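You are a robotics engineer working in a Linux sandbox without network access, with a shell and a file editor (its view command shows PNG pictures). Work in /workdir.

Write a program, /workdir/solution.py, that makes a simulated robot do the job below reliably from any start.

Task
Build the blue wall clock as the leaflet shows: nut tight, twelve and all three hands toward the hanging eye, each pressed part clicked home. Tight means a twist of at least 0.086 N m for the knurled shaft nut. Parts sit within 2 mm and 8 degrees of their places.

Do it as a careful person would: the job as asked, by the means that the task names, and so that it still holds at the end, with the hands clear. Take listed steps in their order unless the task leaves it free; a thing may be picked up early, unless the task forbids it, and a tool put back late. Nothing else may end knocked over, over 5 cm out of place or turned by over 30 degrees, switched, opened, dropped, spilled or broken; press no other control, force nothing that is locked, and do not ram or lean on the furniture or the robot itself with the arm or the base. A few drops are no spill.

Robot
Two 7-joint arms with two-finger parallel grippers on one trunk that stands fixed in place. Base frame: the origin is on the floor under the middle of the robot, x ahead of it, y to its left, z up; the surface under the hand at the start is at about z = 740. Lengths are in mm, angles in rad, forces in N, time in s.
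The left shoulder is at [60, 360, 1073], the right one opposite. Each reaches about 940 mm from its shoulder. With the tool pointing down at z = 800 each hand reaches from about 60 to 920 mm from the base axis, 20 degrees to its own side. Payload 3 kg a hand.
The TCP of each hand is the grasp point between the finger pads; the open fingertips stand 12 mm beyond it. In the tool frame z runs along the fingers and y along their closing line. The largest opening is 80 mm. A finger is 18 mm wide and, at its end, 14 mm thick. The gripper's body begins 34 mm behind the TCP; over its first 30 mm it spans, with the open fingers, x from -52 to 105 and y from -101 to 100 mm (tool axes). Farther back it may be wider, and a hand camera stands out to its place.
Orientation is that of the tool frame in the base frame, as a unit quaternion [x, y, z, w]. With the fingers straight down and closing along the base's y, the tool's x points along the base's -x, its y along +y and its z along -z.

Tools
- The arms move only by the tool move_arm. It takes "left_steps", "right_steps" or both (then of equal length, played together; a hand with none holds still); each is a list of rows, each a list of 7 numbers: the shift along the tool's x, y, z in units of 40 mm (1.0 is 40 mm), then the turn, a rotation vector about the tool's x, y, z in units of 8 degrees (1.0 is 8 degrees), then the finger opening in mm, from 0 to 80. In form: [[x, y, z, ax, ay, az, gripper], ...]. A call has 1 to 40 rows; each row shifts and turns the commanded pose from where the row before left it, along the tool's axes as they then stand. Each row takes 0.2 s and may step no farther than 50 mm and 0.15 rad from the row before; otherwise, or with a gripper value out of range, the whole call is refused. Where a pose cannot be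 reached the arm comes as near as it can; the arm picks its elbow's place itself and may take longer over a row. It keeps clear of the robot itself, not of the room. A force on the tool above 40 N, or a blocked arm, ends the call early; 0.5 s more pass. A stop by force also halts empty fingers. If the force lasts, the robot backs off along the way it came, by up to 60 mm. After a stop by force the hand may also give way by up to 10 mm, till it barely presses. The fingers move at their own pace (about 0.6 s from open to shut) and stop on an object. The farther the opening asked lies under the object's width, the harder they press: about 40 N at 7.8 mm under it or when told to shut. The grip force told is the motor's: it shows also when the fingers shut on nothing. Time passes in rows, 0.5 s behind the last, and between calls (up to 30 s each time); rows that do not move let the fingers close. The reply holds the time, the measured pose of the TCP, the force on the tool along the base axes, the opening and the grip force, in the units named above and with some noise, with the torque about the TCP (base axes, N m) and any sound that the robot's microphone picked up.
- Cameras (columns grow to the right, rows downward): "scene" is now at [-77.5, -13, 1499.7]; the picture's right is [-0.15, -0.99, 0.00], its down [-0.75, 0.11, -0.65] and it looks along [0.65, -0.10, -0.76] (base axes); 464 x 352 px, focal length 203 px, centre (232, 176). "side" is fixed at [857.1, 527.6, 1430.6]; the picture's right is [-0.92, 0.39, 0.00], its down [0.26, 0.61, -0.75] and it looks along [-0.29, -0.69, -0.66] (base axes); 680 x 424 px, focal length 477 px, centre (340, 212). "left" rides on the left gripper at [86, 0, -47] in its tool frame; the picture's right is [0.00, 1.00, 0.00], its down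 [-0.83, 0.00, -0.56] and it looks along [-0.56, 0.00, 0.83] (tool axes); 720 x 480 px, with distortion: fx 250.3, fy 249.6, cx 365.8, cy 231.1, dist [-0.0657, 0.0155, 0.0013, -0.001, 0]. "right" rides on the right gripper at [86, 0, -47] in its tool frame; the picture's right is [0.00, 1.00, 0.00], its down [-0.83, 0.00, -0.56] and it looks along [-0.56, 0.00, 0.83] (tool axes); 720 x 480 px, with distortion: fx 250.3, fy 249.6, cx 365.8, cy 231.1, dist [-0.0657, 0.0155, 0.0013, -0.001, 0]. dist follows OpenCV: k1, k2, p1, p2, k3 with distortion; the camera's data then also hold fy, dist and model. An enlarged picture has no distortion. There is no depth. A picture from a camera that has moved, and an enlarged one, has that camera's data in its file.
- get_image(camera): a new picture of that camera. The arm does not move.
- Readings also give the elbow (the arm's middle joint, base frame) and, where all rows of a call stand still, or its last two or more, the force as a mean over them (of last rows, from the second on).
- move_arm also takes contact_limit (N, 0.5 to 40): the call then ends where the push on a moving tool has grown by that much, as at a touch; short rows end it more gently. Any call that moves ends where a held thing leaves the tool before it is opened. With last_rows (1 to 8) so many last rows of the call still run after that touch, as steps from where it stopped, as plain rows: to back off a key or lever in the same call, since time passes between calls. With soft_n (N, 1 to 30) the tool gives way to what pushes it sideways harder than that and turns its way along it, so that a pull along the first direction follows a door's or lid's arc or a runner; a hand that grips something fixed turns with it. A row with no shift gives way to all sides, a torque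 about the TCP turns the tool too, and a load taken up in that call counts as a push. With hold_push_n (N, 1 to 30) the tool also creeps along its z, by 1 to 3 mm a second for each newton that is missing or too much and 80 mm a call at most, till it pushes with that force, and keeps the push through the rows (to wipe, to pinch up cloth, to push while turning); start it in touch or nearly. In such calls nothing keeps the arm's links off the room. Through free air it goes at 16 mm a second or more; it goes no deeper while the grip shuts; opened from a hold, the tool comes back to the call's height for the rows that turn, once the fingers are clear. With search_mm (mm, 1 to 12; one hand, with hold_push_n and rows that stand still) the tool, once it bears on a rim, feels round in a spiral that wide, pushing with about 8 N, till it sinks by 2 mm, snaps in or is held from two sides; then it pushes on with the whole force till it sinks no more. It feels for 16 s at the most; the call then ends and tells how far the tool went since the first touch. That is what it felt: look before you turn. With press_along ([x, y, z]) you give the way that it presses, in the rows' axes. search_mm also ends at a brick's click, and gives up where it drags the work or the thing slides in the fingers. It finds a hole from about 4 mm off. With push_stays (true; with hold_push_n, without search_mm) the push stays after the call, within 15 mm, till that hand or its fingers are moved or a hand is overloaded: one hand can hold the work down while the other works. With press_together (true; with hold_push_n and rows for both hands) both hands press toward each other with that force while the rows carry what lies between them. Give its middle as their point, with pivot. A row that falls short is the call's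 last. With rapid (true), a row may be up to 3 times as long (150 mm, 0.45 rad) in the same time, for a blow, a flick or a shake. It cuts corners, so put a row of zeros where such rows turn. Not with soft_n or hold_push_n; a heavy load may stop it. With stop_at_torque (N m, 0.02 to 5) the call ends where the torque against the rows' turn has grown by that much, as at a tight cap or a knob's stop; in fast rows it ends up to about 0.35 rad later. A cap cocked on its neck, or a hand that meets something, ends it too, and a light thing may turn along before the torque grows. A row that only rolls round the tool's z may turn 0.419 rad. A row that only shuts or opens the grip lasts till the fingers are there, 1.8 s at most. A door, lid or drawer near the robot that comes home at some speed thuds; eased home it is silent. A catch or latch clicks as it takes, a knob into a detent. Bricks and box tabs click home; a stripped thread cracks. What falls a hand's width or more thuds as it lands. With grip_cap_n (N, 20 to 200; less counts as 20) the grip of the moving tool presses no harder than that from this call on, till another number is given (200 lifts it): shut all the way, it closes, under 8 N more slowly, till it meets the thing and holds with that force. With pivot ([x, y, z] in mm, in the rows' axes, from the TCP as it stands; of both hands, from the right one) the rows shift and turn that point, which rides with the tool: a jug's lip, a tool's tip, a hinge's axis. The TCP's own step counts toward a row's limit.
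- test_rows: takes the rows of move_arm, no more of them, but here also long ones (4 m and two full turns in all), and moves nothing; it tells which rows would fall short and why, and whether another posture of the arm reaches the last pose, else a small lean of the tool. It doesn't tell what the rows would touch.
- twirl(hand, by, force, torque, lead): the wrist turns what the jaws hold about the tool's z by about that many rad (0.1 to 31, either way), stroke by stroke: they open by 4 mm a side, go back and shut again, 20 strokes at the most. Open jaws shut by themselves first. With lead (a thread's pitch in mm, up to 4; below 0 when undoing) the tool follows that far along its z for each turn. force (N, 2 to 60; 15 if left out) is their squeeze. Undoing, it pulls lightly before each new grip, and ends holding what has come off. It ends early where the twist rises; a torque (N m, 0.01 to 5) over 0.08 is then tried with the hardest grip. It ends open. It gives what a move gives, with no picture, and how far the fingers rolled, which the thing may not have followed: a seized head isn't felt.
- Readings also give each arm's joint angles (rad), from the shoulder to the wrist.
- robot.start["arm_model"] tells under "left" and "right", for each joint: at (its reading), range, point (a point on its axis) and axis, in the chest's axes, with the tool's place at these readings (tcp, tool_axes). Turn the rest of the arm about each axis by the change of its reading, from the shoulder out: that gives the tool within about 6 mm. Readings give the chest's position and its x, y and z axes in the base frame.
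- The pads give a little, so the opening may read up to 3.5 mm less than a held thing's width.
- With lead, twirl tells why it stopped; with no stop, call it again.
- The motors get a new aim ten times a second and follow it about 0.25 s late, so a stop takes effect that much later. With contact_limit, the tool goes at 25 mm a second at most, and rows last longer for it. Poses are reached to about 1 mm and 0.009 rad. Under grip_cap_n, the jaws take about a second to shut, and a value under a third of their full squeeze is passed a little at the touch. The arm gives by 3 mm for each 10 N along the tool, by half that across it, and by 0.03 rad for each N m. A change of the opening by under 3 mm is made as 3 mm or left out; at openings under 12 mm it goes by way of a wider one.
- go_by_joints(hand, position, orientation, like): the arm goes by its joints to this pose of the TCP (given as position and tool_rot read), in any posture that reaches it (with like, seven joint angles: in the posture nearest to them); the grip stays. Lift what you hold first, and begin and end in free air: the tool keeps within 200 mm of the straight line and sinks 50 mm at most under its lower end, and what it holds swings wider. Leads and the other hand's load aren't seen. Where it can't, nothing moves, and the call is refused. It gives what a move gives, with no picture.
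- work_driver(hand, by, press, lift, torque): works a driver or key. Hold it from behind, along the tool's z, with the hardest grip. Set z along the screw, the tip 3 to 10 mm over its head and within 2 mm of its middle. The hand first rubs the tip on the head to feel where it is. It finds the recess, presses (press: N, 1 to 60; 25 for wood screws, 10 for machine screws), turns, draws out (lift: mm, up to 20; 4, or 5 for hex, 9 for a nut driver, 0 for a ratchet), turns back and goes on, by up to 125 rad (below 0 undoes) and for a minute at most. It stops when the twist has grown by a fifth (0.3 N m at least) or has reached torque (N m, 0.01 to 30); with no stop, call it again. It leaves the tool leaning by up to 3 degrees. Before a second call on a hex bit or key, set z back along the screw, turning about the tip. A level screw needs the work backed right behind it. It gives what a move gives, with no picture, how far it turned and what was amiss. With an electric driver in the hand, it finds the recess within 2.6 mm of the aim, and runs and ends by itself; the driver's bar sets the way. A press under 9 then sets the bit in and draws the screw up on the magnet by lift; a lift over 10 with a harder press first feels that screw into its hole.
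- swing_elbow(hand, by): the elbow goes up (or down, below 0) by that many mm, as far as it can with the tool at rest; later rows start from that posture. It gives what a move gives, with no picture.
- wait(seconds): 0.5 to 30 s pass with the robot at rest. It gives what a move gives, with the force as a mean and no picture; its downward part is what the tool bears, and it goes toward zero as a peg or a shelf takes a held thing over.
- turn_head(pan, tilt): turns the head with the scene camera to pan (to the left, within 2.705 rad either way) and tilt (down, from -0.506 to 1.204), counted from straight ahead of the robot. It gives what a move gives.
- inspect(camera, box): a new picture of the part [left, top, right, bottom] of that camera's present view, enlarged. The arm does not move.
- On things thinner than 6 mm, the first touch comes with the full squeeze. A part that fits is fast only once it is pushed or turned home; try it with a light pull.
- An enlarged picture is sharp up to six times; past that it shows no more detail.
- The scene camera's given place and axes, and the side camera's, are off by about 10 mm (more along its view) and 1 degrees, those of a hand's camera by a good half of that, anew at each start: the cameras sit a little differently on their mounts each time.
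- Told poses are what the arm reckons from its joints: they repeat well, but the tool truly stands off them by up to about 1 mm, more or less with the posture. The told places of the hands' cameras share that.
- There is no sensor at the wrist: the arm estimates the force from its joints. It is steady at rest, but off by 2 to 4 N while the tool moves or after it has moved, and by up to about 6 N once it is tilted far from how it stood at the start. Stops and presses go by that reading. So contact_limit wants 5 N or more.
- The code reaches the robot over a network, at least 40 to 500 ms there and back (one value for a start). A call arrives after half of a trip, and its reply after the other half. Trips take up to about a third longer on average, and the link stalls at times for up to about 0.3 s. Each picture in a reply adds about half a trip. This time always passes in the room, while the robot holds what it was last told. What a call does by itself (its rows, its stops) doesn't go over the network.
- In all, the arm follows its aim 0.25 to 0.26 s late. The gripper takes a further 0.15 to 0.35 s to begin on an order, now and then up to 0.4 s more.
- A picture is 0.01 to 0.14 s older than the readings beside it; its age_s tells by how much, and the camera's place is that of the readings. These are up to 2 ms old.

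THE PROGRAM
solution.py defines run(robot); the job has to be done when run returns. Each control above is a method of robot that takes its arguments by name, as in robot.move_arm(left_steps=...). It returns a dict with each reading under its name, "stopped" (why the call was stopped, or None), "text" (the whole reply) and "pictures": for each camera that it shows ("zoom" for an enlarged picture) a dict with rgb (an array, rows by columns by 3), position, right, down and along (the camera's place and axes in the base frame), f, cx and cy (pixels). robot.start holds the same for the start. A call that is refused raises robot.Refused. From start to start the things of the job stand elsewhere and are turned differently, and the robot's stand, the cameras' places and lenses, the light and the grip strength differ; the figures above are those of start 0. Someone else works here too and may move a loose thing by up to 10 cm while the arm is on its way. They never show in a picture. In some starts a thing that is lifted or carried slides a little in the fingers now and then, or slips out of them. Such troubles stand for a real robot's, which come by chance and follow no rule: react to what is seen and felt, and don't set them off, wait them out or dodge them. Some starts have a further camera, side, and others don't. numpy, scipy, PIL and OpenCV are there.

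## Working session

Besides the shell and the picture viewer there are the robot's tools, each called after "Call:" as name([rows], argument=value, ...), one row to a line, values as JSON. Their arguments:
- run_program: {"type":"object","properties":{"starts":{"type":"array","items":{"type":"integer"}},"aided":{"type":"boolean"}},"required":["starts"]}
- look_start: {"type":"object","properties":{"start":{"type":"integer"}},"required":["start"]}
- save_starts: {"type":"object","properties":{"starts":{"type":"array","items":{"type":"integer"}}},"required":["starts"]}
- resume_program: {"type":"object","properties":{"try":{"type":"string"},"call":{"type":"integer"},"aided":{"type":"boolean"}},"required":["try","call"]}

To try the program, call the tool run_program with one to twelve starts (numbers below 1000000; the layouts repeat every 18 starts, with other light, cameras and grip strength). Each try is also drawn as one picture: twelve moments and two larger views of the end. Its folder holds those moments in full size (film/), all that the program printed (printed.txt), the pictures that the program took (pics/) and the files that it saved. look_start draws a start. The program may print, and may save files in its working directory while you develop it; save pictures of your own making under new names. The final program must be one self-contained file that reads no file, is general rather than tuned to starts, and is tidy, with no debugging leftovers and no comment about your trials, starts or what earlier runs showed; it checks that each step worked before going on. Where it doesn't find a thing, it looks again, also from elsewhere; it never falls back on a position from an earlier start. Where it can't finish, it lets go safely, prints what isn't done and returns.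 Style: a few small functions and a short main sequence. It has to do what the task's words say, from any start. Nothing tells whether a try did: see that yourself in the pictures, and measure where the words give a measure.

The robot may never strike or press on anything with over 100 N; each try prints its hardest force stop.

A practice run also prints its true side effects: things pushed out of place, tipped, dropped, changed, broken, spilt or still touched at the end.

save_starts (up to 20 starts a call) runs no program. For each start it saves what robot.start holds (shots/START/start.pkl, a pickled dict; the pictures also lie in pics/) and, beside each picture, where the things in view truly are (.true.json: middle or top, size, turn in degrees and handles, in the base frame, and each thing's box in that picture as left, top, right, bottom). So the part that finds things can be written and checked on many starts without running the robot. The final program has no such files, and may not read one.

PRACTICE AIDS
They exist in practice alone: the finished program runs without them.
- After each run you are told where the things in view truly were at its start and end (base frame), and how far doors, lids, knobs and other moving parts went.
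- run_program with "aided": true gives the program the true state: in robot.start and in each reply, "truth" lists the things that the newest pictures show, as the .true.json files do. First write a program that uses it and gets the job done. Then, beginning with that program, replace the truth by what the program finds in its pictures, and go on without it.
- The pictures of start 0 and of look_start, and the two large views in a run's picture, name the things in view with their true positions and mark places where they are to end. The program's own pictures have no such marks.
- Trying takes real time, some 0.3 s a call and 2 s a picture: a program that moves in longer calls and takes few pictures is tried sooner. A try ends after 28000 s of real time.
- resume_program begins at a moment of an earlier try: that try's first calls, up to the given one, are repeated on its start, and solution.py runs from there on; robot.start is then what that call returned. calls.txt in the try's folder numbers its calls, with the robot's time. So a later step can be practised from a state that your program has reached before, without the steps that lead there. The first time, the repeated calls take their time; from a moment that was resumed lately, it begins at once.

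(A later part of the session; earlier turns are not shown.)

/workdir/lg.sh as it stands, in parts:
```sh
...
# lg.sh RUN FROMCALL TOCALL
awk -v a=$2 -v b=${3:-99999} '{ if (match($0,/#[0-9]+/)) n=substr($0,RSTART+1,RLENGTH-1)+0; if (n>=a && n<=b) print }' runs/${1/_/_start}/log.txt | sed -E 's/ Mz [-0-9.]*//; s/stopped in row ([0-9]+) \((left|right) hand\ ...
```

Call:
run_program(starts=[12,2,10,11,14,15,6,1,3,7,8,9], aided=true)

```text
start 12: the program ran to its end; ended at 1063 s after 774 calls; force stops 2, the hardest at 44 N; side effects: none; picture: runs/019_start12/film.png
truly, at the start (base frame, mm): wooden clock case middle [607.0, 100.0, 751.0], turned -76.0 degrees; rubber shaft washer middle [418.0, 298.0, 760.0], turned -88.0 degrees; blue dial pan middle [610.0, 314.0, 760.0], turned -72.0 degrees; brass shaft washer middle [421.0, 243.0, 760.0], turned -88.0 degrees; quartz clock movement middle [412.0, 58.0, 759.0], turned -92.0 degrees; clock battery middle [374.0, 274.0, 756.0], turned 109.0 degrees; knurled shaft nut middle [423.0, 189.0, 762.0], turned -88.0 degrees; hour stud middle [392.0, -21.0, 761.0], turned -90.0 degrees; hour stud middle [348.0, -21.0, 761.0], turned -90.0 degrees; hour stud middle [392.0, -65.0, 761.0], turned -90.0 degrees; hour stud middle [348.0, -65.0, 761.0], turned -90.0 degrees; short clock hand middle [362.0, -118.0, 760.0], turned -90.0 degrees; long clock hand middle [371.0, -173.0, 760.0], turned -90.0 degrees; sweep hand middle [367.0, -228.0, 761.0], turned -90.0 degrees; glazed clock bezel middle [522.0, -114.0, 747.0], turned -94.0 degrees; dial rest middle [610.0, 314.0, 746.0], turned -72.0 degrees
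truly, at the end (base frame, mm): wooden clock case middle [606.0, 102.0, 751.0], turned -79.0 degrees; rubber shaft washer middle [593.0, 99.0, 763.0], turned -101.0 degrees; blue dial pan middle [592.0, 99.0, 772.0], turned -79.0 degrees; brass shaft washer middle [592.0, 99.0, 766.0], turned -96.0 degrees; quartz clock movement middle [597.0, 100.0, 764.0], turned -79.0 degrees; clock battery middle [574.0, 95.0, 754.0], turned -79.0 degrees; knurled shaft nut middle [592.0, 99.0, 769.0], turned -127.0 degrees; hour stud middle [542.0, 89.0, 766.0], turned -35.0 degrees; hour stud middle [602.0, 49.0, 766.0], turned -107.0 degrees; hour stud middle [583.0, 149.0, 766.0], turned -126.0 degrees; hour stud middle [643.0, 109.0, 766.0], turned -21.0 degrees; short clock hand middle [607.0, 102.0, 775.0], turned -79.0 degrees; long clock hand middle [615.0, 103.0, 778.0], turned -79.0 degrees; sweep hand middle [612.0, 103.0, 782.0], turned -79.0 degrees; glazed clock bezel middle [592.0, 99.0, 782.0], turned -79.0 degrees; knurled pillar nut middle [535.0, -523.0, 827.0], turned -90.0 degrees
movement: it is not where it was
stud at 12: it has not clicked
The clock is built.

start 2: the program ran to its end; ended at 400 s after 321 calls; force stops 0; side effects: none; picture: runs/019_start2/film.png
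truly, at the start (base frame, mm): wooden clock case middle [674.0, 212.0, 751.0], turned 85.0 degrees; rubber shaft washer middle [480.0, 388.0, 760.0], turned -97.0 degrees; blue dial pan middle [717.0, 404.0, 760.0], turned -78.0 degrees; brass shaft washer middle [473.0, 333.0, 760.0], turned -97.0 degrees; quartz clock movement middle [482.0, 185.0, 759.0], turned 7.0 degrees; clock battery middle [567.0, 469.0, 747.0], turned 160.0 degrees; knurled shaft nut middle [466.0, 279.0, 762.0], turned -97.0 degrees; hour stud middle [507.0, 83.0, 761.0], turned -86.0 degrees; hour stud middle [463.0, 79.0, 761.0], turned -86.0 degrees; hour stud middle [511.0, 39.0, 761.0], turned -86.0 degrees; hour stud middle [467.0, 35.0, 761.0], turned -86.0 degrees; short clock hand middle [486.0, -16.0, 760.0], turned -86.0 degrees; long clock hand middle [499.0, -71.0, 760.0], turned -86.0 degrees; sweep hand middle [500.0, -126.0, 761.0], turned -86.0 degrees; glazed clock bezel middle [678.0, -28.0, 747.0], turned 81.0 degrees; hands board middle [494.0, -31.0, 750.0], turned -86.0 degrees
truly, at the end (base frame, mm): wooden clock case middle [673.0, 215.0, 751.0], turned 86.0 degrees; rubber shaft washer middle [686.0, 214.0, 763.0], turned -116.0 degrees; blue dial pan middle [686.0, 214.0, 772.0], turned 86.0 degrees; brass shaft washer middle [470.0, 342.0, 756.0], turned -108.0 degrees; quartz clock movement middle [681.0, 215.0, 764.0], turned 86.0 degrees; clock battery middle [705.0, 213.0, 754.0], turned 86.0 degrees; knurled shaft nut middle [466.0, 278.0, 762.0], turned -97.0 degrees; hour stud middle [507.0, 83.0, 761.0], turned -86.0 degrees; hour stud middle [463.0, 79.0, 761.0], turned -86.0 degrees; hour stud middle [511.0, 39.0, 761.0], turned -86.0 degrees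; hour stud middle [467.0, 35.0, 761.0], turned -86.0 degrees; short clock hand middle [486.0, -16.0, 760.0], turned -86.0 degrees; long clock hand middle [499.0, -71.0, 760.0], turned -86.0 degrees; sweep hand middle [500.0, -126.0, 761.0], turned -86.0 degrees; glazed clock bezel middle [678.0, -28.0, 747.0], turned 81.0 degrees; train bridge middle [635.0, -510.0, 818.0], turned -90.0 degrees
battery: the fingers do not get down beside it
brass washer: it has left the fingers
brass washer: it is not where it was
brass washer: it is not where it was
brass washer: it is not where it was
brass washer: it is not where it was
brass washer: it is not where it was
brass washer: it is not where it was
brass washer: it is not where it was
Stopped: the brass washer is not fast in its place. Not done: brass washer, nut, stud at 12, stud at 3, stud at 6, stud at 9, short hand, long hand, sweep hand, bezel

start 10: the program ran to its end; ended at 1205 s after 834 calls; force stops 0; side effects: none; picture: runs/019_start10/film.png
truly, at the start (base frame, mm): wooden clock case middle [799.0, 24.0, 751.0], turned -91.0 degrees; rubber shaft washer middle [606.0, 294.0, 760.0], turned -105.0 degrees; blue dial pan middle [804.0, 201.0, 760.0], turned -119.0 degrees; brass shaft washer middle [592.0, 241.0, 760.0], turned -105.0 degrees; quartz clock movement middle [637.0, -2.0, 759.0], turned 165.0 degrees; clock battery middle [553.0, 271.0, 756.0], turned -83.0 degrees; knurled shaft nut middle [577.0, 188.0, 762.0], turned -105.0 degrees; hour stud middle [590.0, -81.0, 761.0], turned -91.0 degrees; hour stud middle [546.0, -80.0, 761.0], turned -91.0 degrees; hour stud middle [590.0, -125.0, 761.0], turned -91.0 degrees; hour stud middle [546.0, -124.0,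 761.0], turned -91.0 degrees; short clock hand middle [560.0, -177.0, 760.0], turned -91.0 degrees; long clock hand middle [568.0, -233.0, 760.0], turned -91.0 degrees; sweep hand middle [563.0, -288.0, 761.0], turned -91.0 degrees; glazed clock bezel middle [792.0, -224.0, 747.0], turned -46.0 degrees; hands board middle [567.0, -193.0, 750.0], turned -91.0 degrees
truly, at the end (base frame, mm): wooden clock case middle [722.0, 68.0, 751.0], turned -92.0 degrees; rubber shaft washer middle [708.0, 69.0, 763.0], turned -137.0 degrees; blue dial pan middle [708.0, 69.0, 772.0], turned -92.0 degrees; brass shaft washer middle [708.0, 69.0, 766.0], turned -124.0 degrees; quartz clock movement middle [713.0, 68.0, 764.0], turned -92.0 degrees; clock battery middle [689.0, 69.0, 754.0], turned -91.0 degrees; knurled shaft nut middle [708.0, 68.0, 769.0], turned -160.0 degrees; hour stud middle [658.0, 70.0, 766.0], turned -53.0 degrees; hour stud middle [710.0, 119.0, 766.0], turned -132.0 degrees; hour stud middle [707.0, 18.0, 766.0], turned -140.0 degrees; hour stud middle [759.0, 67.0, 766.0], turned -48.0 degrees; short clock hand middle [723.0, 68.0, 775.0], turned -92.0 degrees; long clock hand middle [732.0, 68.0, 778.0], turned -92.0 degrees; sweep hand middle [728.0, 68.0, 782.0], turned -92.0 degrees; glazed clock bezel middle [708.0, 69.0, 782.0], turned 88.0 degrees; damaged dark wheel middle [670.0, -470.0, 787.0], turned -90.0 degrees
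stud at 12: it has not clicked
short hand: the fingers did not close on it
long hand: the fingers did not close on it
The clock is built.

start 11: the program ran to its end; ended at 933 s after 795 calls; force stops 0; side effects: none; picture: runs/019_start11/film.png
truly, at the start (base frame, mm): wooden clock case middle [765.0, 64.0, 751.0], turned -86.0 degrees; rubber shaft washer middle [547.0, 230.0, 760.0], turned -80.0 degrees; blue dial pan middle [761.0, 248.0, 760.0], turned -94.0 degrees; brass shaft washer middle [557.0, 176.0, 760.0], turned -80.0 degrees; quartz clock movement middle [543.0, -3.0, 759.0], turned -135.0 degrees; clock battery middle [595.0, 170.0, 756.0], turned -90.0 degrees; knurled shaft nut middle [566.0, 121.0, 762.0], turned -80.0 degrees; hour stud middle [569.0, -93.0, 761.0], turned -87.0 degrees; hour stud middle [525.0, -95.0, 761.0], turned -87.0 degrees; hour stud middle [572.0, -136.0, 761.0], turned -87.0 degrees; hour stud middle [528.0, -139.0, 761.0], turned -87.0 degrees; short clock hand middle [545.0, -191.0, 760.0], turned -87.0 degrees; long clock hand middle [557.0, -245.0, 760.0], turned -87.0 degrees; sweep hand middle [556.0, -301.0, 761.0], turned -87.0 degrees; glazed clock bezel middle [736.0, -150.0, 747.0], turned -41.0 degrees; washer board middle [549.0, 220.0, 750.0], turned -80.0 degrees
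truly, at the end (base frame, mm): wooden clock case middle [698.0, 60.0, 751.0], turned -86.0 degrees; rubber shaft washer middle [684.0, 59.0, 763.0], turned -90.0 degrees; blue dial pan middle [684.0, 59.0, 772.0], turned -86.0 degrees; brass shaft washer middle [684.0, 59.0, 766.0], turned -94.0 degrees; quartz clock movement middle [689.0, 59.0, 764.0], turned -86.0 degrees; clock battery middle [665.0, 57.0, 755.0], turned -87.0 degrees; knurled shaft nut middle [684.0, 59.0, 769.0], turned -109.0 degrees; hour stud middle [633.0, 55.0, 766.0], turned -37.0 degrees; hour stud middle [680.0, 110.0, 766.0], turned -121.0 degrees; hour stud middle [687.0, 8.0, 766.0], turned -128.0 degrees; hour stud middle [735.0, 62.0, 766.0], turned -43.0 degrees; short clock hand middle [699.0, 60.0, 775.0], turned -86.0 degrees; long clock hand middle [707.0, 60.0, 778.0], turned -87.0 degrees; sweep hand middle [704.0, 60.0, 782.0], turned -86.0 degrees; glazed clock bezel middle [684.0, 59.0, 782.0], turned 93.0 degrees; damaged dark wheel middle [620.0, -470.0, 787.0], turned -90.0 degrees
battery: it did not go in
battery: it did not go in
battery: it did not go in
The clock is built.

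start 14: the program ran to its end; ended at 254 s after 237 calls; force stops 1, the hardest at 42 N; side effects: none; picture: runs/019_start14/film.png
truly, at the start (base frame, mm): wooden clock case middle [726.0, 147.0, 751.0], turned -80.0 degrees; rubber shaft washer middle [538.0, 376.0, 760.0], turned -83.0 degrees; blue dial pan middle [719.0, 362.0, 760.0], turned -82.0 degrees; brass shaft washer middle [545.0, 322.0, 760.0], turned -83.0 degrees; quartz clock movement middle [568.0, 159.0, 759.0], turned 147.0 degrees; clock battery middle [604.0, 460.0, 747.0], turned -176.0 degrees; knurled shaft nut middle [552.0, 267.0, 762.0], turned -83.0 degrees; hour stud middle [561.0, 25.0, 761.0], turned -95.0 degrees; hour stud middle [518.0, 29.0, 761.0], turned -95.0 degrees; hour stud middle [558.0, -19.0, 761.0], turned -95.0 degrees; hour stud middle [514.0, -15.0, 761.0], turned -95.0 degrees; short clock hand middle [524.0, -69.0, 760.0], turned -95.0 degrees; long clock hand middle [529.0, -125.0, 760.0], turned -95.0 degrees; sweep hand middle [521.0, -179.0, 761.0], turned -95.0 degrees; glazed clock bezel middle [763.0, -111.0, 747.0], turned 162.0 degrees; hands board middle [530.0, -85.0, 750.0], turned -95.0 degrees
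truly, at the end (base frame, mm): wooden clock case middle [727.0, 141.0, 751.0], turned -77.0 degrees; rubber shaft washer middle [538.0, 376.0, 760.0], turned -83.0 degrees; blue dial pan middle [719.0, 362.0, 760.0], turned -82.0 degrees; brass shaft washer middle [545.0, 322.0, 760.0], turned -83.0 degrees; quartz clock movement middle [719.0, 139.0, 764.0], turned -77.0 degrees; clock battery middle [693.0, 146.0, 763.0], turned 106.0 degrees; knurled shaft nut middle [552.0, 267.0, 762.0], turned -83.0 degrees; hour stud middle [561.0, 25.0, 761.0], turned -95.0 degrees; hour stud middle [518.0, 29.0, 761.0], turned -95.0 degrees; hour stud middle [558.0, -19.0, 761.0], turned -95.0 degrees; hour stud middle [514.0, -15.0, 761.0], turned -95.0 degrees; short clock hand middle [524.0, -69.0, 760.0], turned -95.0 degrees; long clock hand middle [529.0, -125.0, 760.0], turned -95.0 degrees; sweep hand middle [521.0, -179.0, 761.0], turned -95.0 degrees; glazed clock bezel middle [763.0, -111.0, 747.0], turned 162.0 degrees; knurled pillar nut middle [685.0, -473.0, 827.0], turned -90.0 degrees
battery: it did not go in
battery: it is not seen in its seat
battery: the fingers do not get down beside it
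battery: the fingers do not get down beside it
battery: the fingers do not get down beside it
battery: the fingers do not get down beside it
battery: the fingers do not get down beside it
battery: the fingers do not get down beside it
Stopped: the battery is not fast in its place. Not done: battery, rubber washer, dial, brass washer, nut, stud at 12, stud at 3, stud at 6, stud at 9, short hand, long hand, sweep hand, bezel

start 15: the program ran to its end; ended at 383 s after 340 calls; force stops 1, the hardest at 43 N; side effects: none; picture: runs/019_start15/film.png
truly, at the start (base frame, mm): wooden clock case middle [639.0, -44.0, 751.0], turned -88.0 degrees; rubber shaft washer middle [458.0, 231.0, 760.0], turned -91.0 degrees; blue dial pan middle [605.0, 179.0, 760.0], turned -83.0 degrees; brass shaft washer middle [457.0, 176.0, 760.0], turned -91.0 degrees; quartz clock movement middle [430.0, -7.0, 759.0], turned -138.0 degrees; clock battery middle [559.0, 321.0, 747.0], turned 39.0 degrees; knurled shaft nut middle [456.0, 121.0, 762.0], turned -91.0 degrees; hour stud middle [469.0, -115.0, 761.0], turned -82.0 degrees; hour stud middle [426.0, -121.0, 761.0], turned -82.0 degrees; hour stud middle [476.0, -158.0, 761.0], turned -82.0 degrees; hour stud middle [432.0, -164.0, 761.0], turned -82.0 degrees; short clock hand middle [454.0, -215.0, 760.0], turned -82.0 degrees; long clock hand middle [470.0, -268.0, 760.0], turned -82.0 degrees; sweep hand middle [475.0, -323.0, 761.0], turned -82.0 degrees; glazed clock bezel middle [730.0, -268.0, 747.0], turned 84.0 degrees; dial rest middle [605.0, 179.0, 746.0], turned -83.0 degrees
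truly, at the end (base frame, mm): wooden clock case middle [629.0, -35.0, 751.0], turned -89.0 degrees; rubber shaft washer middle [616.0, -36.0, 763.0], turned -118.0 degrees; blue dial pan middle [615.0, -35.0, 772.0], turned -89.0 degrees; brass shaft washer middle [586.0, -21.0, 766.0], turned -61.0 degrees; quartz clock movement middle [620.0, -35.0, 764.0], turned -89.0 degrees; clock battery middle [597.0, -36.0, 755.0], turned -89.0 degrees; knurled shaft nut middle [456.0, 121.0, 762.0], turned -91.0 degrees; hour stud middle [469.0, -115.0, 761.0], turned -82.0 degrees; hour stud middle [426.0, -121.0, 761.0], turned -82.0 degrees; hour stud middle [476.0, -158.0, 761.0], turned -82.0 degrees; hour stud middle [432.0, -164.0, 761.0], turned -82.0 degrees; short clock hand middle [454.0, -215.0, 760.0], turned -82.0 degrees; long clock hand middle [470.0, -268.0, 760.0], turned -82.0 degrees; sweep hand middle [475.0, -323.0, 761.0], turned -82.0 degrees; glazed clock bezel middle [730.0, -268.0, 747.0], turned 84.0 degrees; knurled pillar nut middle [585.0, -573.0, 827.0], turned -90.0 degrees
brass washer: it has left the fingers
brass washer: it is not seen in its seat
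brass washer: it is not where it was
brass washer: the fingers do not get down beside it
brass washer: it has left the fingers
brass washer: the fingers did not close on it
brass washer: the fingers do not get down beside it
brass washer: the fingers do not get down beside it
Stopped: the brass washer is not fast in its place. Not done: brass washer, nut, stud at 12, stud at 3, stud at 6, stud at 9, short hand, long hand, sweep hand, bezel

start 6: the program ran to its end; ended at 473 s after 377 calls; force stops 2, the hardest at 49 N; side effects: none; picture: runs/019_start6/film.png
truly, at the start (base frame, mm): wooden clock case middle [743.0, 90.0, 751.0], turned -74.0 degrees; rubber shaft washer middle [549.0, 394.0, 760.0], turned -91.0 degrees; blue dial pan middle [766.0, 330.0, 760.0], turned -105.0 degrees; brass shaft washer middle [548.0, 339.0, 760.0], turned -91.0 degrees; quartz clock movement middle [585.0, 121.0, 759.0], turned -81.0 degrees; clock battery middle [597.0, 397.0, 756.0], turned 13.0 degrees; knurled shaft nut middle [547.0, 284.0, 762.0], turned -91.0 degrees; hour stud middle [544.0, 15.0, 761.0], turned -88.0 degrees; hour stud middle [500.0, 14.0, 761.0], turned -88.0 degrees; hour stud middle [545.0, -29.0, 761.0], turned -88.0 degrees; hour stud middle [501.0, -30.0, 761.0], turned -88.0 degrees; short clock hand middle [518.0, -83.0, 760.0], turned -88.0 degrees; long clock hand middle [529.0, -137.0, 760.0], turned -88.0 degrees; sweep hand middle [528.0, -192.0, 761.0], turned -88.0 degrees; glazed clock bezel middle [733.0, -154.0, 747.0], turned 128.0 degrees; hands board middle [526.0, -97.0, 750.0], turned -88.0 degrees
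truly, at the end (base frame, mm): wooden clock case middle [739.0, 93.0, 751.0], turned -60.0 degrees; rubber shaft washer middle [727.0, 86.0, 763.0], turned -91.0 degrees; blue dial pan middle [621.0, 74.0, 762.0], turned -63.0 degrees; brass shaft washer middle [678.0, 164.0, 741.0], turned -106.0 degrees; quartz clock movement middle [732.0, 89.0, 764.0], turned -60.0 degrees; clock battery middle [711.0, 77.0, 755.0], turned -59.0 degrees; knurled shaft nut middle [547.0, 284.0, 762.0], turned -91.0 degrees; hour stud middle [543.0, 15.0, 761.0], turned -87.0 degrees; hour stud middle [499.0, 13.0, 761.0], turned -87.0 degrees; hour stud middle [545.0, -29.0, 761.0], turned -87.0 degrees; hour stud middle [501.0, -31.0, 761.0], turned -87.0 degrees; short clock hand middle [518.0, -83.0, 760.0], turned -87.0 degrees; long clock hand middle [529.0, -137.0, 760.0], turned -87.0 degrees; sweep hand middle [528.0, -193.0, 761.0], turned -87.0 degrees; glazed clock bezel middle [733.0, -154.0, 747.0], turned 128.0 degrees; knurled pillar nut middle [685.0, -473.0, 827.0], turned -90.0 degrees
battery: it did not go in
battery: it did not go in
battery: it did not go in
brass washer: it has left the fingers
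brass washer: the fingers do not get down beside it
brass washer: the fingers do not get down beside it
brass washer: the fingers did not close on it
brass washer: the fingers do not get down beside it
brass washer: the fingers do not get down beside it
brass washer: the fingers do not get down beside it
brass washer: the fingers did not close on it
Stopped: the brass washer is not fast in its place. Not done: brass washer, nut, stud at 12, stud at 3, stud at 6, stud at 9, short hand, long hand, sweep hand, bezel

start 1: the program ran to its end; ended at 458 s after 420 calls; force stops 0; side effects: none; picture: runs/019_start1/film.png
truly, at the start (base frame, mm): wooden clock case middle [644.0, 10.0, 751.0], turned -83.0 degrees; rubber shaft washer middle [464.0, 222.0, 760.0], turned -88.0 degrees; blue dial pan middle [636.0, 198.0, 760.0], turned -78.0 degrees; brass shaft washer middle [466.0, 167.0, 760.0], turned -88.0 degrees; quartz clock movement middle [478.0, 29.0, 759.0], turned -87.0 degrees; clock battery middle [416.0, 348.0, 754.0], turned 90.0 degrees; knurled shaft nut middle [468.0, 112.0, 762.0], turned -88.0 degrees; hour stud middle [498.0, -48.0, 761.0], turned -95.0 degrees; hour stud middle [454.0, -44.0, 761.0], turned -95.0 degrees; hour stud middle [494.0, -92.0, 761.0], turned -95.0 degrees; hour stud middle [450.0, -88.0, 761.0], turned -95.0 degrees; short clock hand middle [460.0, -142.0, 760.0], turned -95.0 degrees; long clock hand middle [464.0, -198.0, 760.0], turned -95.0 degrees; sweep hand middle [456.0, -252.0, 761.0], turned -95.0 degrees; glazed clock bezel middle [649.0, -227.0, 747.0], turned 120.0 degrees; dial rest middle [636.0, 198.0, 746.0], turned -78.0 degrees
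truly, at the end (base frame, mm): wooden clock case middle [644.0, 10.0, 751.0], turned -83.0 degrees; rubber shaft washer middle [464.0, 222.0, 760.0], turned -75.0 degrees; blue dial pan middle [636.0, 198.0, 760.0], turned -78.0 degrees; brass shaft washer middle [447.0, 173.0, 750.0], turned 149.0 degrees; quartz clock movement middle [478.0, 29.0, 759.0], turned -87.0 degrees; clock battery middle [418.0, 348.0, 754.0], turned 90.0 degrees; knurled shaft nut middle [469.0, 113.0, 762.0], turned -90.0 degrees; hour stud middle [554.0, -33.0, 744.0], turned 116.0 degrees; hour stud middle [455.0, -48.0, 754.0], turned 74.0 degrees; hour stud middle [584.0, 11.0, 750.0], turned -119.0 degrees; hour stud middle [497.0, -62.0, 754.0], turned -167.0 degrees; short clock hand middle [464.0, -123.0, 760.0], turned -95.0 degrees; long clock hand middle [518.0, -135.0, 749.0], turned 80.0 degrees; sweep hand middle [511.0, -168.0, 751.0], turned -95.0 degrees; glazed clock bezel middle [648.0, -228.0, 747.0], turned 120.0 degrees; knurled pillar nut middle [585.0, -573.0, 827.0], turned -90.0 degrees

start 3: the program ran to its end; ended at 490 s after 435 calls; force stops 1, the hardest at 40 N; side effects: none; picture: runs/019_start3/film.png
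truly, at the start (base frame, mm): wooden clock case middle [571.0, 8.0, 751.0], turned -94.0 degrees; rubber shaft washer middle [407.0, 195.0, 760.0], turned -90.0 degrees; blue dial pan middle [556.0, 197.0, 760.0], turned -81.0 degrees; brass shaft washer middle [407.0, 140.0, 760.0], turned -90.0 degrees; quartz clock movement middle [407.0, -16.0, 759.0], turned 170.0 degrees; clock battery middle [321.0, 297.0, 747.0], turned 7.0 degrees; knurled shaft nut middle [407.0, 85.0, 762.0], turned -90.0 degrees; hour stud middle [393.0, -142.0, 761.0], turned -78.0 degrees; hour stud middle [350.0, -151.0, 761.0], turned -78.0 degrees; hour stud middle [402.0, -185.0, 761.0], turned -78.0 degrees; hour stud middle [359.0, -194.0, 761.0], turned -78.0 degrees; short clock hand middle [384.0, -243.0, 760.0], turned -78.0 degrees; long clock hand middle [404.0, -295.0, 760.0], turned -78.0 degrees; sweep hand middle [412.0, -350.0, 761.0], turned -78.0 degrees; glazed clock bezel middle [568.0, -237.0, 747.0], turned -92.0 degrees; hands board middle [394.0, -256.0, 750.0], turned -78.0 degrees
truly, at the end (base frame, mm): wooden clock case middle [571.0, 7.0, 751.0], turned -94.0 degrees; rubber shaft washer middle [407.0, 195.0, 760.0], turned 90.0 degrees; blue dial pan middle [556.0, 197.0, 760.0], turned -81.0 degrees; brass shaft washer middle [407.0, 141.0, 760.0], turned 89.0 degrees; quartz clock movement middle [407.0, -16.0, 759.0], turned 170.0 degrees; clock battery middle [321.0, 297.0, 747.0], turned 7.0 degrees; knurled shaft nut middle [408.0, 85.0, 762.0], turned -105.0 degrees; hour stud middle [455.0, -89.0, 745.0], turned -23.0 degrees; hour stud middle [441.0, -88.0, 745.0], turned -52.0 degrees; hour stud middle [503.0, -71.0, 745.0], turned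 -26.0 degrees; hour stud middle [358.0, -195.0, 761.0], turned -90.0 degrees; short clock hand middle [384.0, -243.0, 760.0], turned -77.0 degrees; long clock hand middle [403.0, -296.0, 760.0], turned -78.0 degrees; sweep hand middle [411.0, -350.0, 761.0], turned -78.0 degrees; glazed clock bezel middle [569.0, -209.0, 747.0], turned -92.0 degrees; knurled pillar nut middle [535.0, -623.0, 827.0], turned -90.0 degrees

start 7: the program ran to its end; ended at 393 s after 370 calls; force stops 0; side effects: none; picture: runs/019_start7/film.png
truly, at the start (base frame, mm): wooden clock case middle [596.0, 42.0, 751.0], turned -104.0 degrees; rubber shaft washer middle [407.0, 245.0, 760.0], turned -90.0 degrees; blue dial pan middle [585.0, 228.0, 760.0], turned -77.0 degrees; brass shaft washer middle [407.0, 190.0, 760.0], turned -90.0 degrees; quartz clock movement middle [404.0, 46.0, 759.0], turned -144.0 degrees; clock battery middle [323.0, 342.0, 747.0], turned 23.0 degrees; knurled shaft nut middle [407.0, 135.0, 762.0], turned -90.0 degrees; hour stud middle [412.0, -42.0, 761.0], turned -86.0 degrees; hour stud middle [369.0, -45.0, 761.0], turned -86.0 degrees; hour stud middle [416.0, -85.0, 761.0], turned -86.0 degrees; hour stud middle [372.0, -88.0, 761.0], turned -86.0 degrees; short clock hand middle [390.0, -140.0, 760.0], turned -86.0 degrees; long clock hand middle [403.0, -195.0, 760.0], turned -86.0 degrees; sweep hand middle [403.0, -250.0, 761.0], turned -86.0 degrees; glazed clock bezel middle [631.0, -214.0, 747.0], turned -174.0 degrees; dial rest middle [585.0, 228.0, 746.0], turned -77.0 degrees
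truly, at the end (base frame, mm): wooden clock case middle [595.0, 43.0, 751.0], turned -104.0 degrees; rubber shaft washer middle [416.0, 268.0, 760.0], turned -86.0 degrees; blue dial pan middle [585.0, 228.0, 760.0], turned -77.0 degrees; brass shaft washer middle [490.0, 139.0, 741.0], turned -113.0 degrees; quartz clock movement middle [404.0, 46.0, 759.0], turned -144.0 degrees; clock battery middle [323.0, 342.0, 747.0], turned 23.0 degrees; knurled shaft nut middle [424.0, 158.0, 762.0], turned -86.0 degrees; hour stud middle [414.0, -43.0, 763.0], turned -113.0 degrees; hour stud middle [495.0, 0.0, 745.0], turned -66.0 degrees; hour stud middle [416.0, -85.0, 761.0], turned -86.0 degrees; hour stud middle [527.0, -7.0, 745.0], turned -46.0 degrees; short clock hand middle [390.0, -140.0, 760.0], turned -86.0 degrees; long clock hand middle [402.0, -194.0, 760.0], turned -86.0 degrees; sweep hand middle [536.0, -56.0, 741.0], turned 80.0 degrees; glazed clock bezel middle [638.0, -77.0, 747.0], turned -169.0 degrees; knurled pillar nut middle [535.0, -573.0, 827.0], turned -90.0 degrees

start 8: the program ran to its end; ended at 420 s after 335 calls; force stops 0; side effects: none; picture: runs/019_start8/film.png
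truly, at the start (base frame, mm): wooden clock case middle [672.0, 117.0, 751.0], turned 148.0 degrees; rubber shaft washer middle [446.0, 400.0, 760.0], turned -100.0 degrees; blue dial pan middle [654.0, 353.0, 760.0], turned -120.0 degrees; brass shaft washer middle [436.0, 346.0, 760.0], turned -100.0 degrees; quartz clock movement middle [432.0, 200.0, 759.0], turned -76.0 degrees; clock battery middle [385.0, 504.0, 747.0], turned -161.0 degrees; knurled shaft nut middle [426.0, 292.0, 762.0], turned -100.0 degrees; hour stud middle [489.0, 110.0, 761.0], turned -95.0 degrees; hour stud middle [446.0, 114.0, 761.0], turned -95.0 degrees; hour stud middle [485.0, 66.0, 761.0], turned -95.0 degrees; hour stud middle [442.0, 70.0, 761.0], turned -95.0 degrees; short clock hand middle [451.0, 16.0, 760.0], turned -95.0 degrees; long clock hand middle [455.0, -40.0, 760.0], turned -95.0 degrees; sweep hand middle [447.0, -94.0, 761.0], turned -95.0 degrees; glazed clock bezel middle [739.0, -111.0, 747.0], turned 156.0 degrees; washer board middle [444.0, 391.0, 750.0], turned -100.0 degrees
truly, at the end (base frame, mm): wooden clock case middle [672.0, 117.0, 751.0], turned 148.0 degrees; rubber shaft washer middle [619.0, 194.0, 741.0], turned -171.0 degrees; blue dial pan middle [654.0, 353.0, 760.0], turned -120.0 degrees; brass shaft washer middle [435.0, 347.0, 760.0], turned 75.0 degrees; quartz clock movement middle [432.0, 200.0, 759.0], turned -76.0 degrees; clock battery middle [385.0, 504.0, 747.0], turned -161.0 degrees; knurled shaft nut middle [426.0, 292.0, 762.0], turned 74.0 degrees; hour stud middle [494.0, 129.0, 761.0], turned -95.0 degrees; hour stud middle [587.0, 121.0, 745.0], turned -87.0 degrees; hour stud middle [600.0, 90.0, 745.0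], turned 52.0 degrees; hour stud middle [446.0, 89.0, 761.0], turned -95.0 degrees; short clock hand middle [479.0, 43.0, 750.0], turned -98.0 degrees; long clock hand middle [460.0, -21.0, 760.0], turned -96.0 degrees; sweep hand middle [452.0, -75.0, 761.0], turned -96.0 degrees; glazed clock bezel middle [743.0, -74.0, 747.0], turned 157.0 degrees; train bridge middle [585.0, -510.0, 818.0], turned -90.0 degrees

start 9: the program ran to its end; ended at 455 s after 396 calls; force stops 0; side effects: none; picture: runs/019_start9/film.png
truly, at the start (base frame, mm): wooden clock case middle [701.0, 29.0, 751.0], turned -82.0 degrees; rubber shaft washer middle [501.0, 265.0, 760.0], turned -80.0 degrees; blue dial pan middle [707.0, 220.0, 760.0], turned -92.0 degrees; brass shaft washer middle [510.0, 211.0, 760.0], turned -80.0 degrees; quartz clock movement middle [697.0, 349.0, 759.0], turned -69.0 degrees; clock battery middle [426.0, 389.0, 747.0], turned -97.0 degrees; knurled shaft nut middle [520.0, 157.0, 762.0], turned -80.0 degrees; hour stud middle [560.0, 47.0, 761.0], turned -91.0 degrees; hour stud middle [516.0, 47.0, 761.0], turned -91.0 degrees; hour stud middle [559.0, 3.0, 761.0], turned -91.0 degrees; hour stud middle [515.0, 3.0, 761.0], turned -91.0 degrees; short clock hand middle [529.0, -50.0, 760.0], turned -91.0 degrees; long clock hand middle [537.0, -105.0, 760.0], turned -91.0 degrees; sweep hand middle [532.0, -160.0, 761.0], turned -91.0 degrees; glazed clock bezel middle [690.0, -172.0, 747.0], turned 75.0 degrees; washer board middle [503.0, 255.0, 750.0], turned -80.0 degrees
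truly, at the end (base frame, mm): wooden clock case middle [701.0, 29.0, 751.0], turned -82.0 degrees; rubber shaft washer middle [502.0, 264.0, 761.0], turned -80.0 degrees; blue dial pan middle [707.0, 220.0, 760.0], turned -92.0 degrees; brass shaft washer middle [658.0, 57.0, 751.0], turned 169.0 degrees; quartz clock movement middle [697.0, 349.0, 759.0], turned -69.0 degrees; clock battery middle [426.0, 389.0, 747.0], turned -97.0 degrees; knurled shaft nut middle [520.0, 156.0, 762.0], turned 90.0 degrees; hour stud middle [560.0, 32.0, 761.0], turned -91.0 degrees; hour stud middle [648.0, 36.0, 752.0], turned -75.0 degrees; hour stud middle [647.0, 3.0, 749.0], turned 21.0 degrees; hour stud middle [613.0, 15.0, 744.0], turned -92.0 degrees; short clock hand middle [639.0, 1.0, 750.0], turned -146.0 degrees; long clock hand middle [678.0, -5.0, 752.0], turned 138.0 degrees; sweep hand middle [566.0, -141.0, 751.0], turned -91.0 degrees; glazed clock bezel middle [695.0, -120.0, 747.0], turned 75.0 degrees; damaged dark wheel middle [570.0, -470.0, 787.0], turned -90.0 degrees
```

```bash
cd /workdir; for s in 2 15 6; do f=runs/019_start$s/log.txt; echo "== $f"; l=$(grep -n -E "left the (fingers|tool)|has slipped|held thing" $f | head -1 | cut -d: -f1); sed -n "$((l-12)),$((l+1))p" $f | grep -v "^see" | sed -E 's/ Mz [-0-9.]*//; s/; the commanded pose is now the measured one//' | cut -c1-200; done; grep -h "SOUNDS\|PULL" runs/019_start1[012]/log.txt
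```

```text
== runs/019_start2/log.txt
==== #229 grab brass washer clock [685.91 215.47 739.56 | 86.4 -0.0 0.0]
  #230 t288.7 l [530.50 334.10 819.90 | -0.1 0.1 -0.5] w30.3/30 g0 F 0.8 0.3 1.4  | 
  #232 t290.7 l [472.90 333.90 792.60 | -0.1 0.2 0.1] w30.3/30 g0 F 0.4 0.4 1.2  | 
  #234 t292.1 l [471.60 333.70 784.20 | -0.1 0.3 0.1] w30.3/30 g0 F 0.5 -0.7 0.6  | 
  #235 t293.0 l [471.40 333.60 783.30 | -0.1 0.2 0.1] w30.3/30 g0 F -1.3 -0.1 1.4  | 
  #236 t294.8 l [471.50 333.30 770.30 | -0.2 0.3 0.1] w30.3/30 g0 F -0.1 -1.0 1.5 contact=8 | 
  #237 t297.1 l [471.60 333.30 770.60 | -0.2 0.0 0.2] w18.7/0 g19 F -1.0 -0.6 0.8 grip_ca=20 | 
  #238 t298.5 l [471.60 333.30 770.60 | -0.2 0.0 0.2] w18.7/0 g19 F -0.8 -0.6 0.8  | 
   grabbed [471.77 333.82 759.77 | -180.0 0.0 0.0] cost 52 left
hand#239 brass washer [0.17 -0.24 -10.50 | -179.8 -0.0 0.5] q0.61 was [0.16 0.48 -10.83 | -179.8 -0.0 0.2] free [-0.75 -0.33 10.81]
  #240 t300.0 l [471.60 333.30 775.80 | 0.3 -0.0 0.2] w13.9/0 g0 F -0.1 -0.8 -1.3  | stopped in row 3 (left hand): the held thing left the tool
!! brass washer: it has left the fingers
== runs/019_start15/log.txt
==== #236 insert brass washer clock [625.87 -44.95 740.18 | -88.1 -0.0 0.0]
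  #237 t259.1 l [662.50 -65.60 880.20 | -28.1 -0.1 -0.1] w18.7/0 g18 F 1.4 -1.1 0.4  | 
hand#239 brass washer [4.14 -0.27 -11.28 | 0.0 -2.7 -0.1] q0.67 was [4.14 -0.32 -11.24 | 0.0 -2.9 -0.1] free [-4.25 -0.26 11.37]
  #240 t261.4 l [622.90 -42.20 800.50 | -28.0 -0.1 -0.1] w18.7/0 g18 F 1.0 0.4 0.5  | 
hand#242 brass washer [4.14 -0.28 -11.28 | 0.0 -2.6 -0.1] q0.61 was [4.14 -0.27 -11.28 | 0.0 -2.7 -0.1] free [-4.09 -0.26 11.25]
  #243 t263.0 l [623.20 -43.60 795.90 | -28.1 0.1 0.3] w18.7/0 g18 F -0.1 -0.2 1.9  | 
  #244 t263.9 l [622.00 -43.40 795.00 | -28.0 0.1 0.4] w18.7/0 g18 F 1.3 -0.3 0.9  | 
   off after settle [0.35 -0.40 17.93 | 60.0 -2.5 0.3]
  #245 t265.9 l [622.10 -43.30 790.60 | -28.0 0.1 0.4] w18.7/0 g18 F 0.2 -1.1 2.2 contact=6 | stopped in row 7 (left hand): the force on the tool changed by as much as was asked; the commanded pose no
   off after lower [0.26 -0.30 13.53 | 60.0 -2.5 0.3]
  #246 t269.7 l [621.50 -42.60 777.70 | -28.1 -0.1 0.1] w7.0/0 g19 F 1.2 -2.0 2.1 hold_pu=8 search_=3 | the left tool went since the first touch: [-0.7, 1.0, -11.4] | stopped in row 5 (left hand): the
!! brass washer: it has left the fingers
== runs/019_start6/log.txt
  #274 t348.6 l [548.40 338.90 784.10 | 0.1 -0.1 0.2] w30.6/30 g0 F 3.1 0.5 -0.6  | 
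  #275 t349.5 l [548.30 339.00 783.20 | 0.1 -0.1 0.2] w30.6/30 g0 F 2.3 -0.1 -0.8  | 
  #276 t350.4 l [548.30 339.00 783.30 | 0.1 -0.1 0.2] w30.6/30 g0 F 2.3 -0.1 -0.9  | 
  #277 t352.1 l [548.70 338.80 769.10 | 0.1 -0.1 0.2] w30.6/30 g0 F 4.2 -0.2 0.4 contact=8 | 
  #278 t354.4 l [548.50 338.80 769.10 | 0.1 -0.1 0.2] w18.6/0 g19 F 4.3 -0.2 0.4 grip_ca=20 | 
  #279 t355.7 l [548.50 338.80 769.10 | 0.1 -0.1 0.2] w18.6/0 g19 F 4.2 -0.2 0.4  | 
   grabbed [548.29 339.10 759.39 | 0.0 0.0 0.0] cost 55 left
hand#280 brass washer [-0.22 0.01 -9.19 | -0.1 0.1 -0.1] q0.66 was [-0.23 0.26 -9.71 | -0.1 0.1 -0.2] free [-1.28 -0.06 10.05]
  #281 t357.3 l [548.20 338.90 777.60 | 0.1 -0.1 0.2] w18.6/0 g19 F 3.3 -0.4 -0.7  | 
  #282 t358.4 l [548.50 338.90 812.60 | 0.1 -0.1 0.2] w18.6/0 g19 F 2.4 0.9 -2.3  | 
==== #282 insert brass washer clock [725.00 76.29 740.39 | -78.8 -0.0 0.0]
  #283 t360.9 l [714.10 129.50 870.10 | -15.5 0.3 -0.2] w0.0/0 g0 F 1.5 0.6 -1.6  | heard: thud | stopped in row 8 (left hand): the held thing left the tool
!! brass washer: it has left the fingers
SOUNDS movement ['snap']
SOUNDS battery ['snap']
SOUNDS rubber washer []
SOUNDS dial []
SOUNDS brass washer []
SOUNDS nut []
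SOUNDS stud at 12 ['snap', 'pop']
PULL 0 [706.25 68.91 767.30 | -92.1 -0.1 0.1] 0.95 []
PULL 1 [709.49 70.77 768.15 | -93.5 1.5 -0.1] 0.34 []
SOUNDS stud at 3 ['snap']
SOUNDS stud at 6 ['snap']
SOUNDS stud at 9 ['snap']
SOUNDS short hand ['snap']
SOUNDS long hand ['snap']
SOUNDS sweep hand ['snap']
SOUNDS bezel ['snap', 'snap']
SOUNDS movement ['snap']
SOUNDS battery ['snap']
SOUNDS rubber washer []
SOUNDS dial []
SOUNDS brass washer []
SOUNDS nut []
SOUNDS stud at 12 ['snap']
SOUNDS stud at 3 ['snap']
SOUNDS stud at 6 ['snap']
SOUNDS stud at 9 ['snap']
SOUNDS short hand ['snap']
SOUNDS long hand ['snap']
SOUNDS sweep hand ['snap']
SOUNDS bezel ['snap']
SOUNDS movement ['snap']
SOUNDS battery ['snap']
SOUNDS rubber washer []
SOUNDS dial []
SOUNDS brass washer []
SOUNDS nut []
SOUNDS stud at 12 ['snap', 'pop']
PULL 0 [590.98 98.81 767.06 | -78.9 -0.0 -0.0] 0.93 []
PULL 1 [591.05 98.65 769.66 | -79.0 0.1 4.1] 0.94 []
SOUNDS stud at 3 ['snap']
SOUNDS stud at 6 ['snap']
SOUNDS stud at 9 ['snap']
SOUNDS short hand ['snap']
SOUNDS long hand ['snap']
SOUNDS sweep hand ['snap']
SOUNDS bezel ['snap', 'snap']
```

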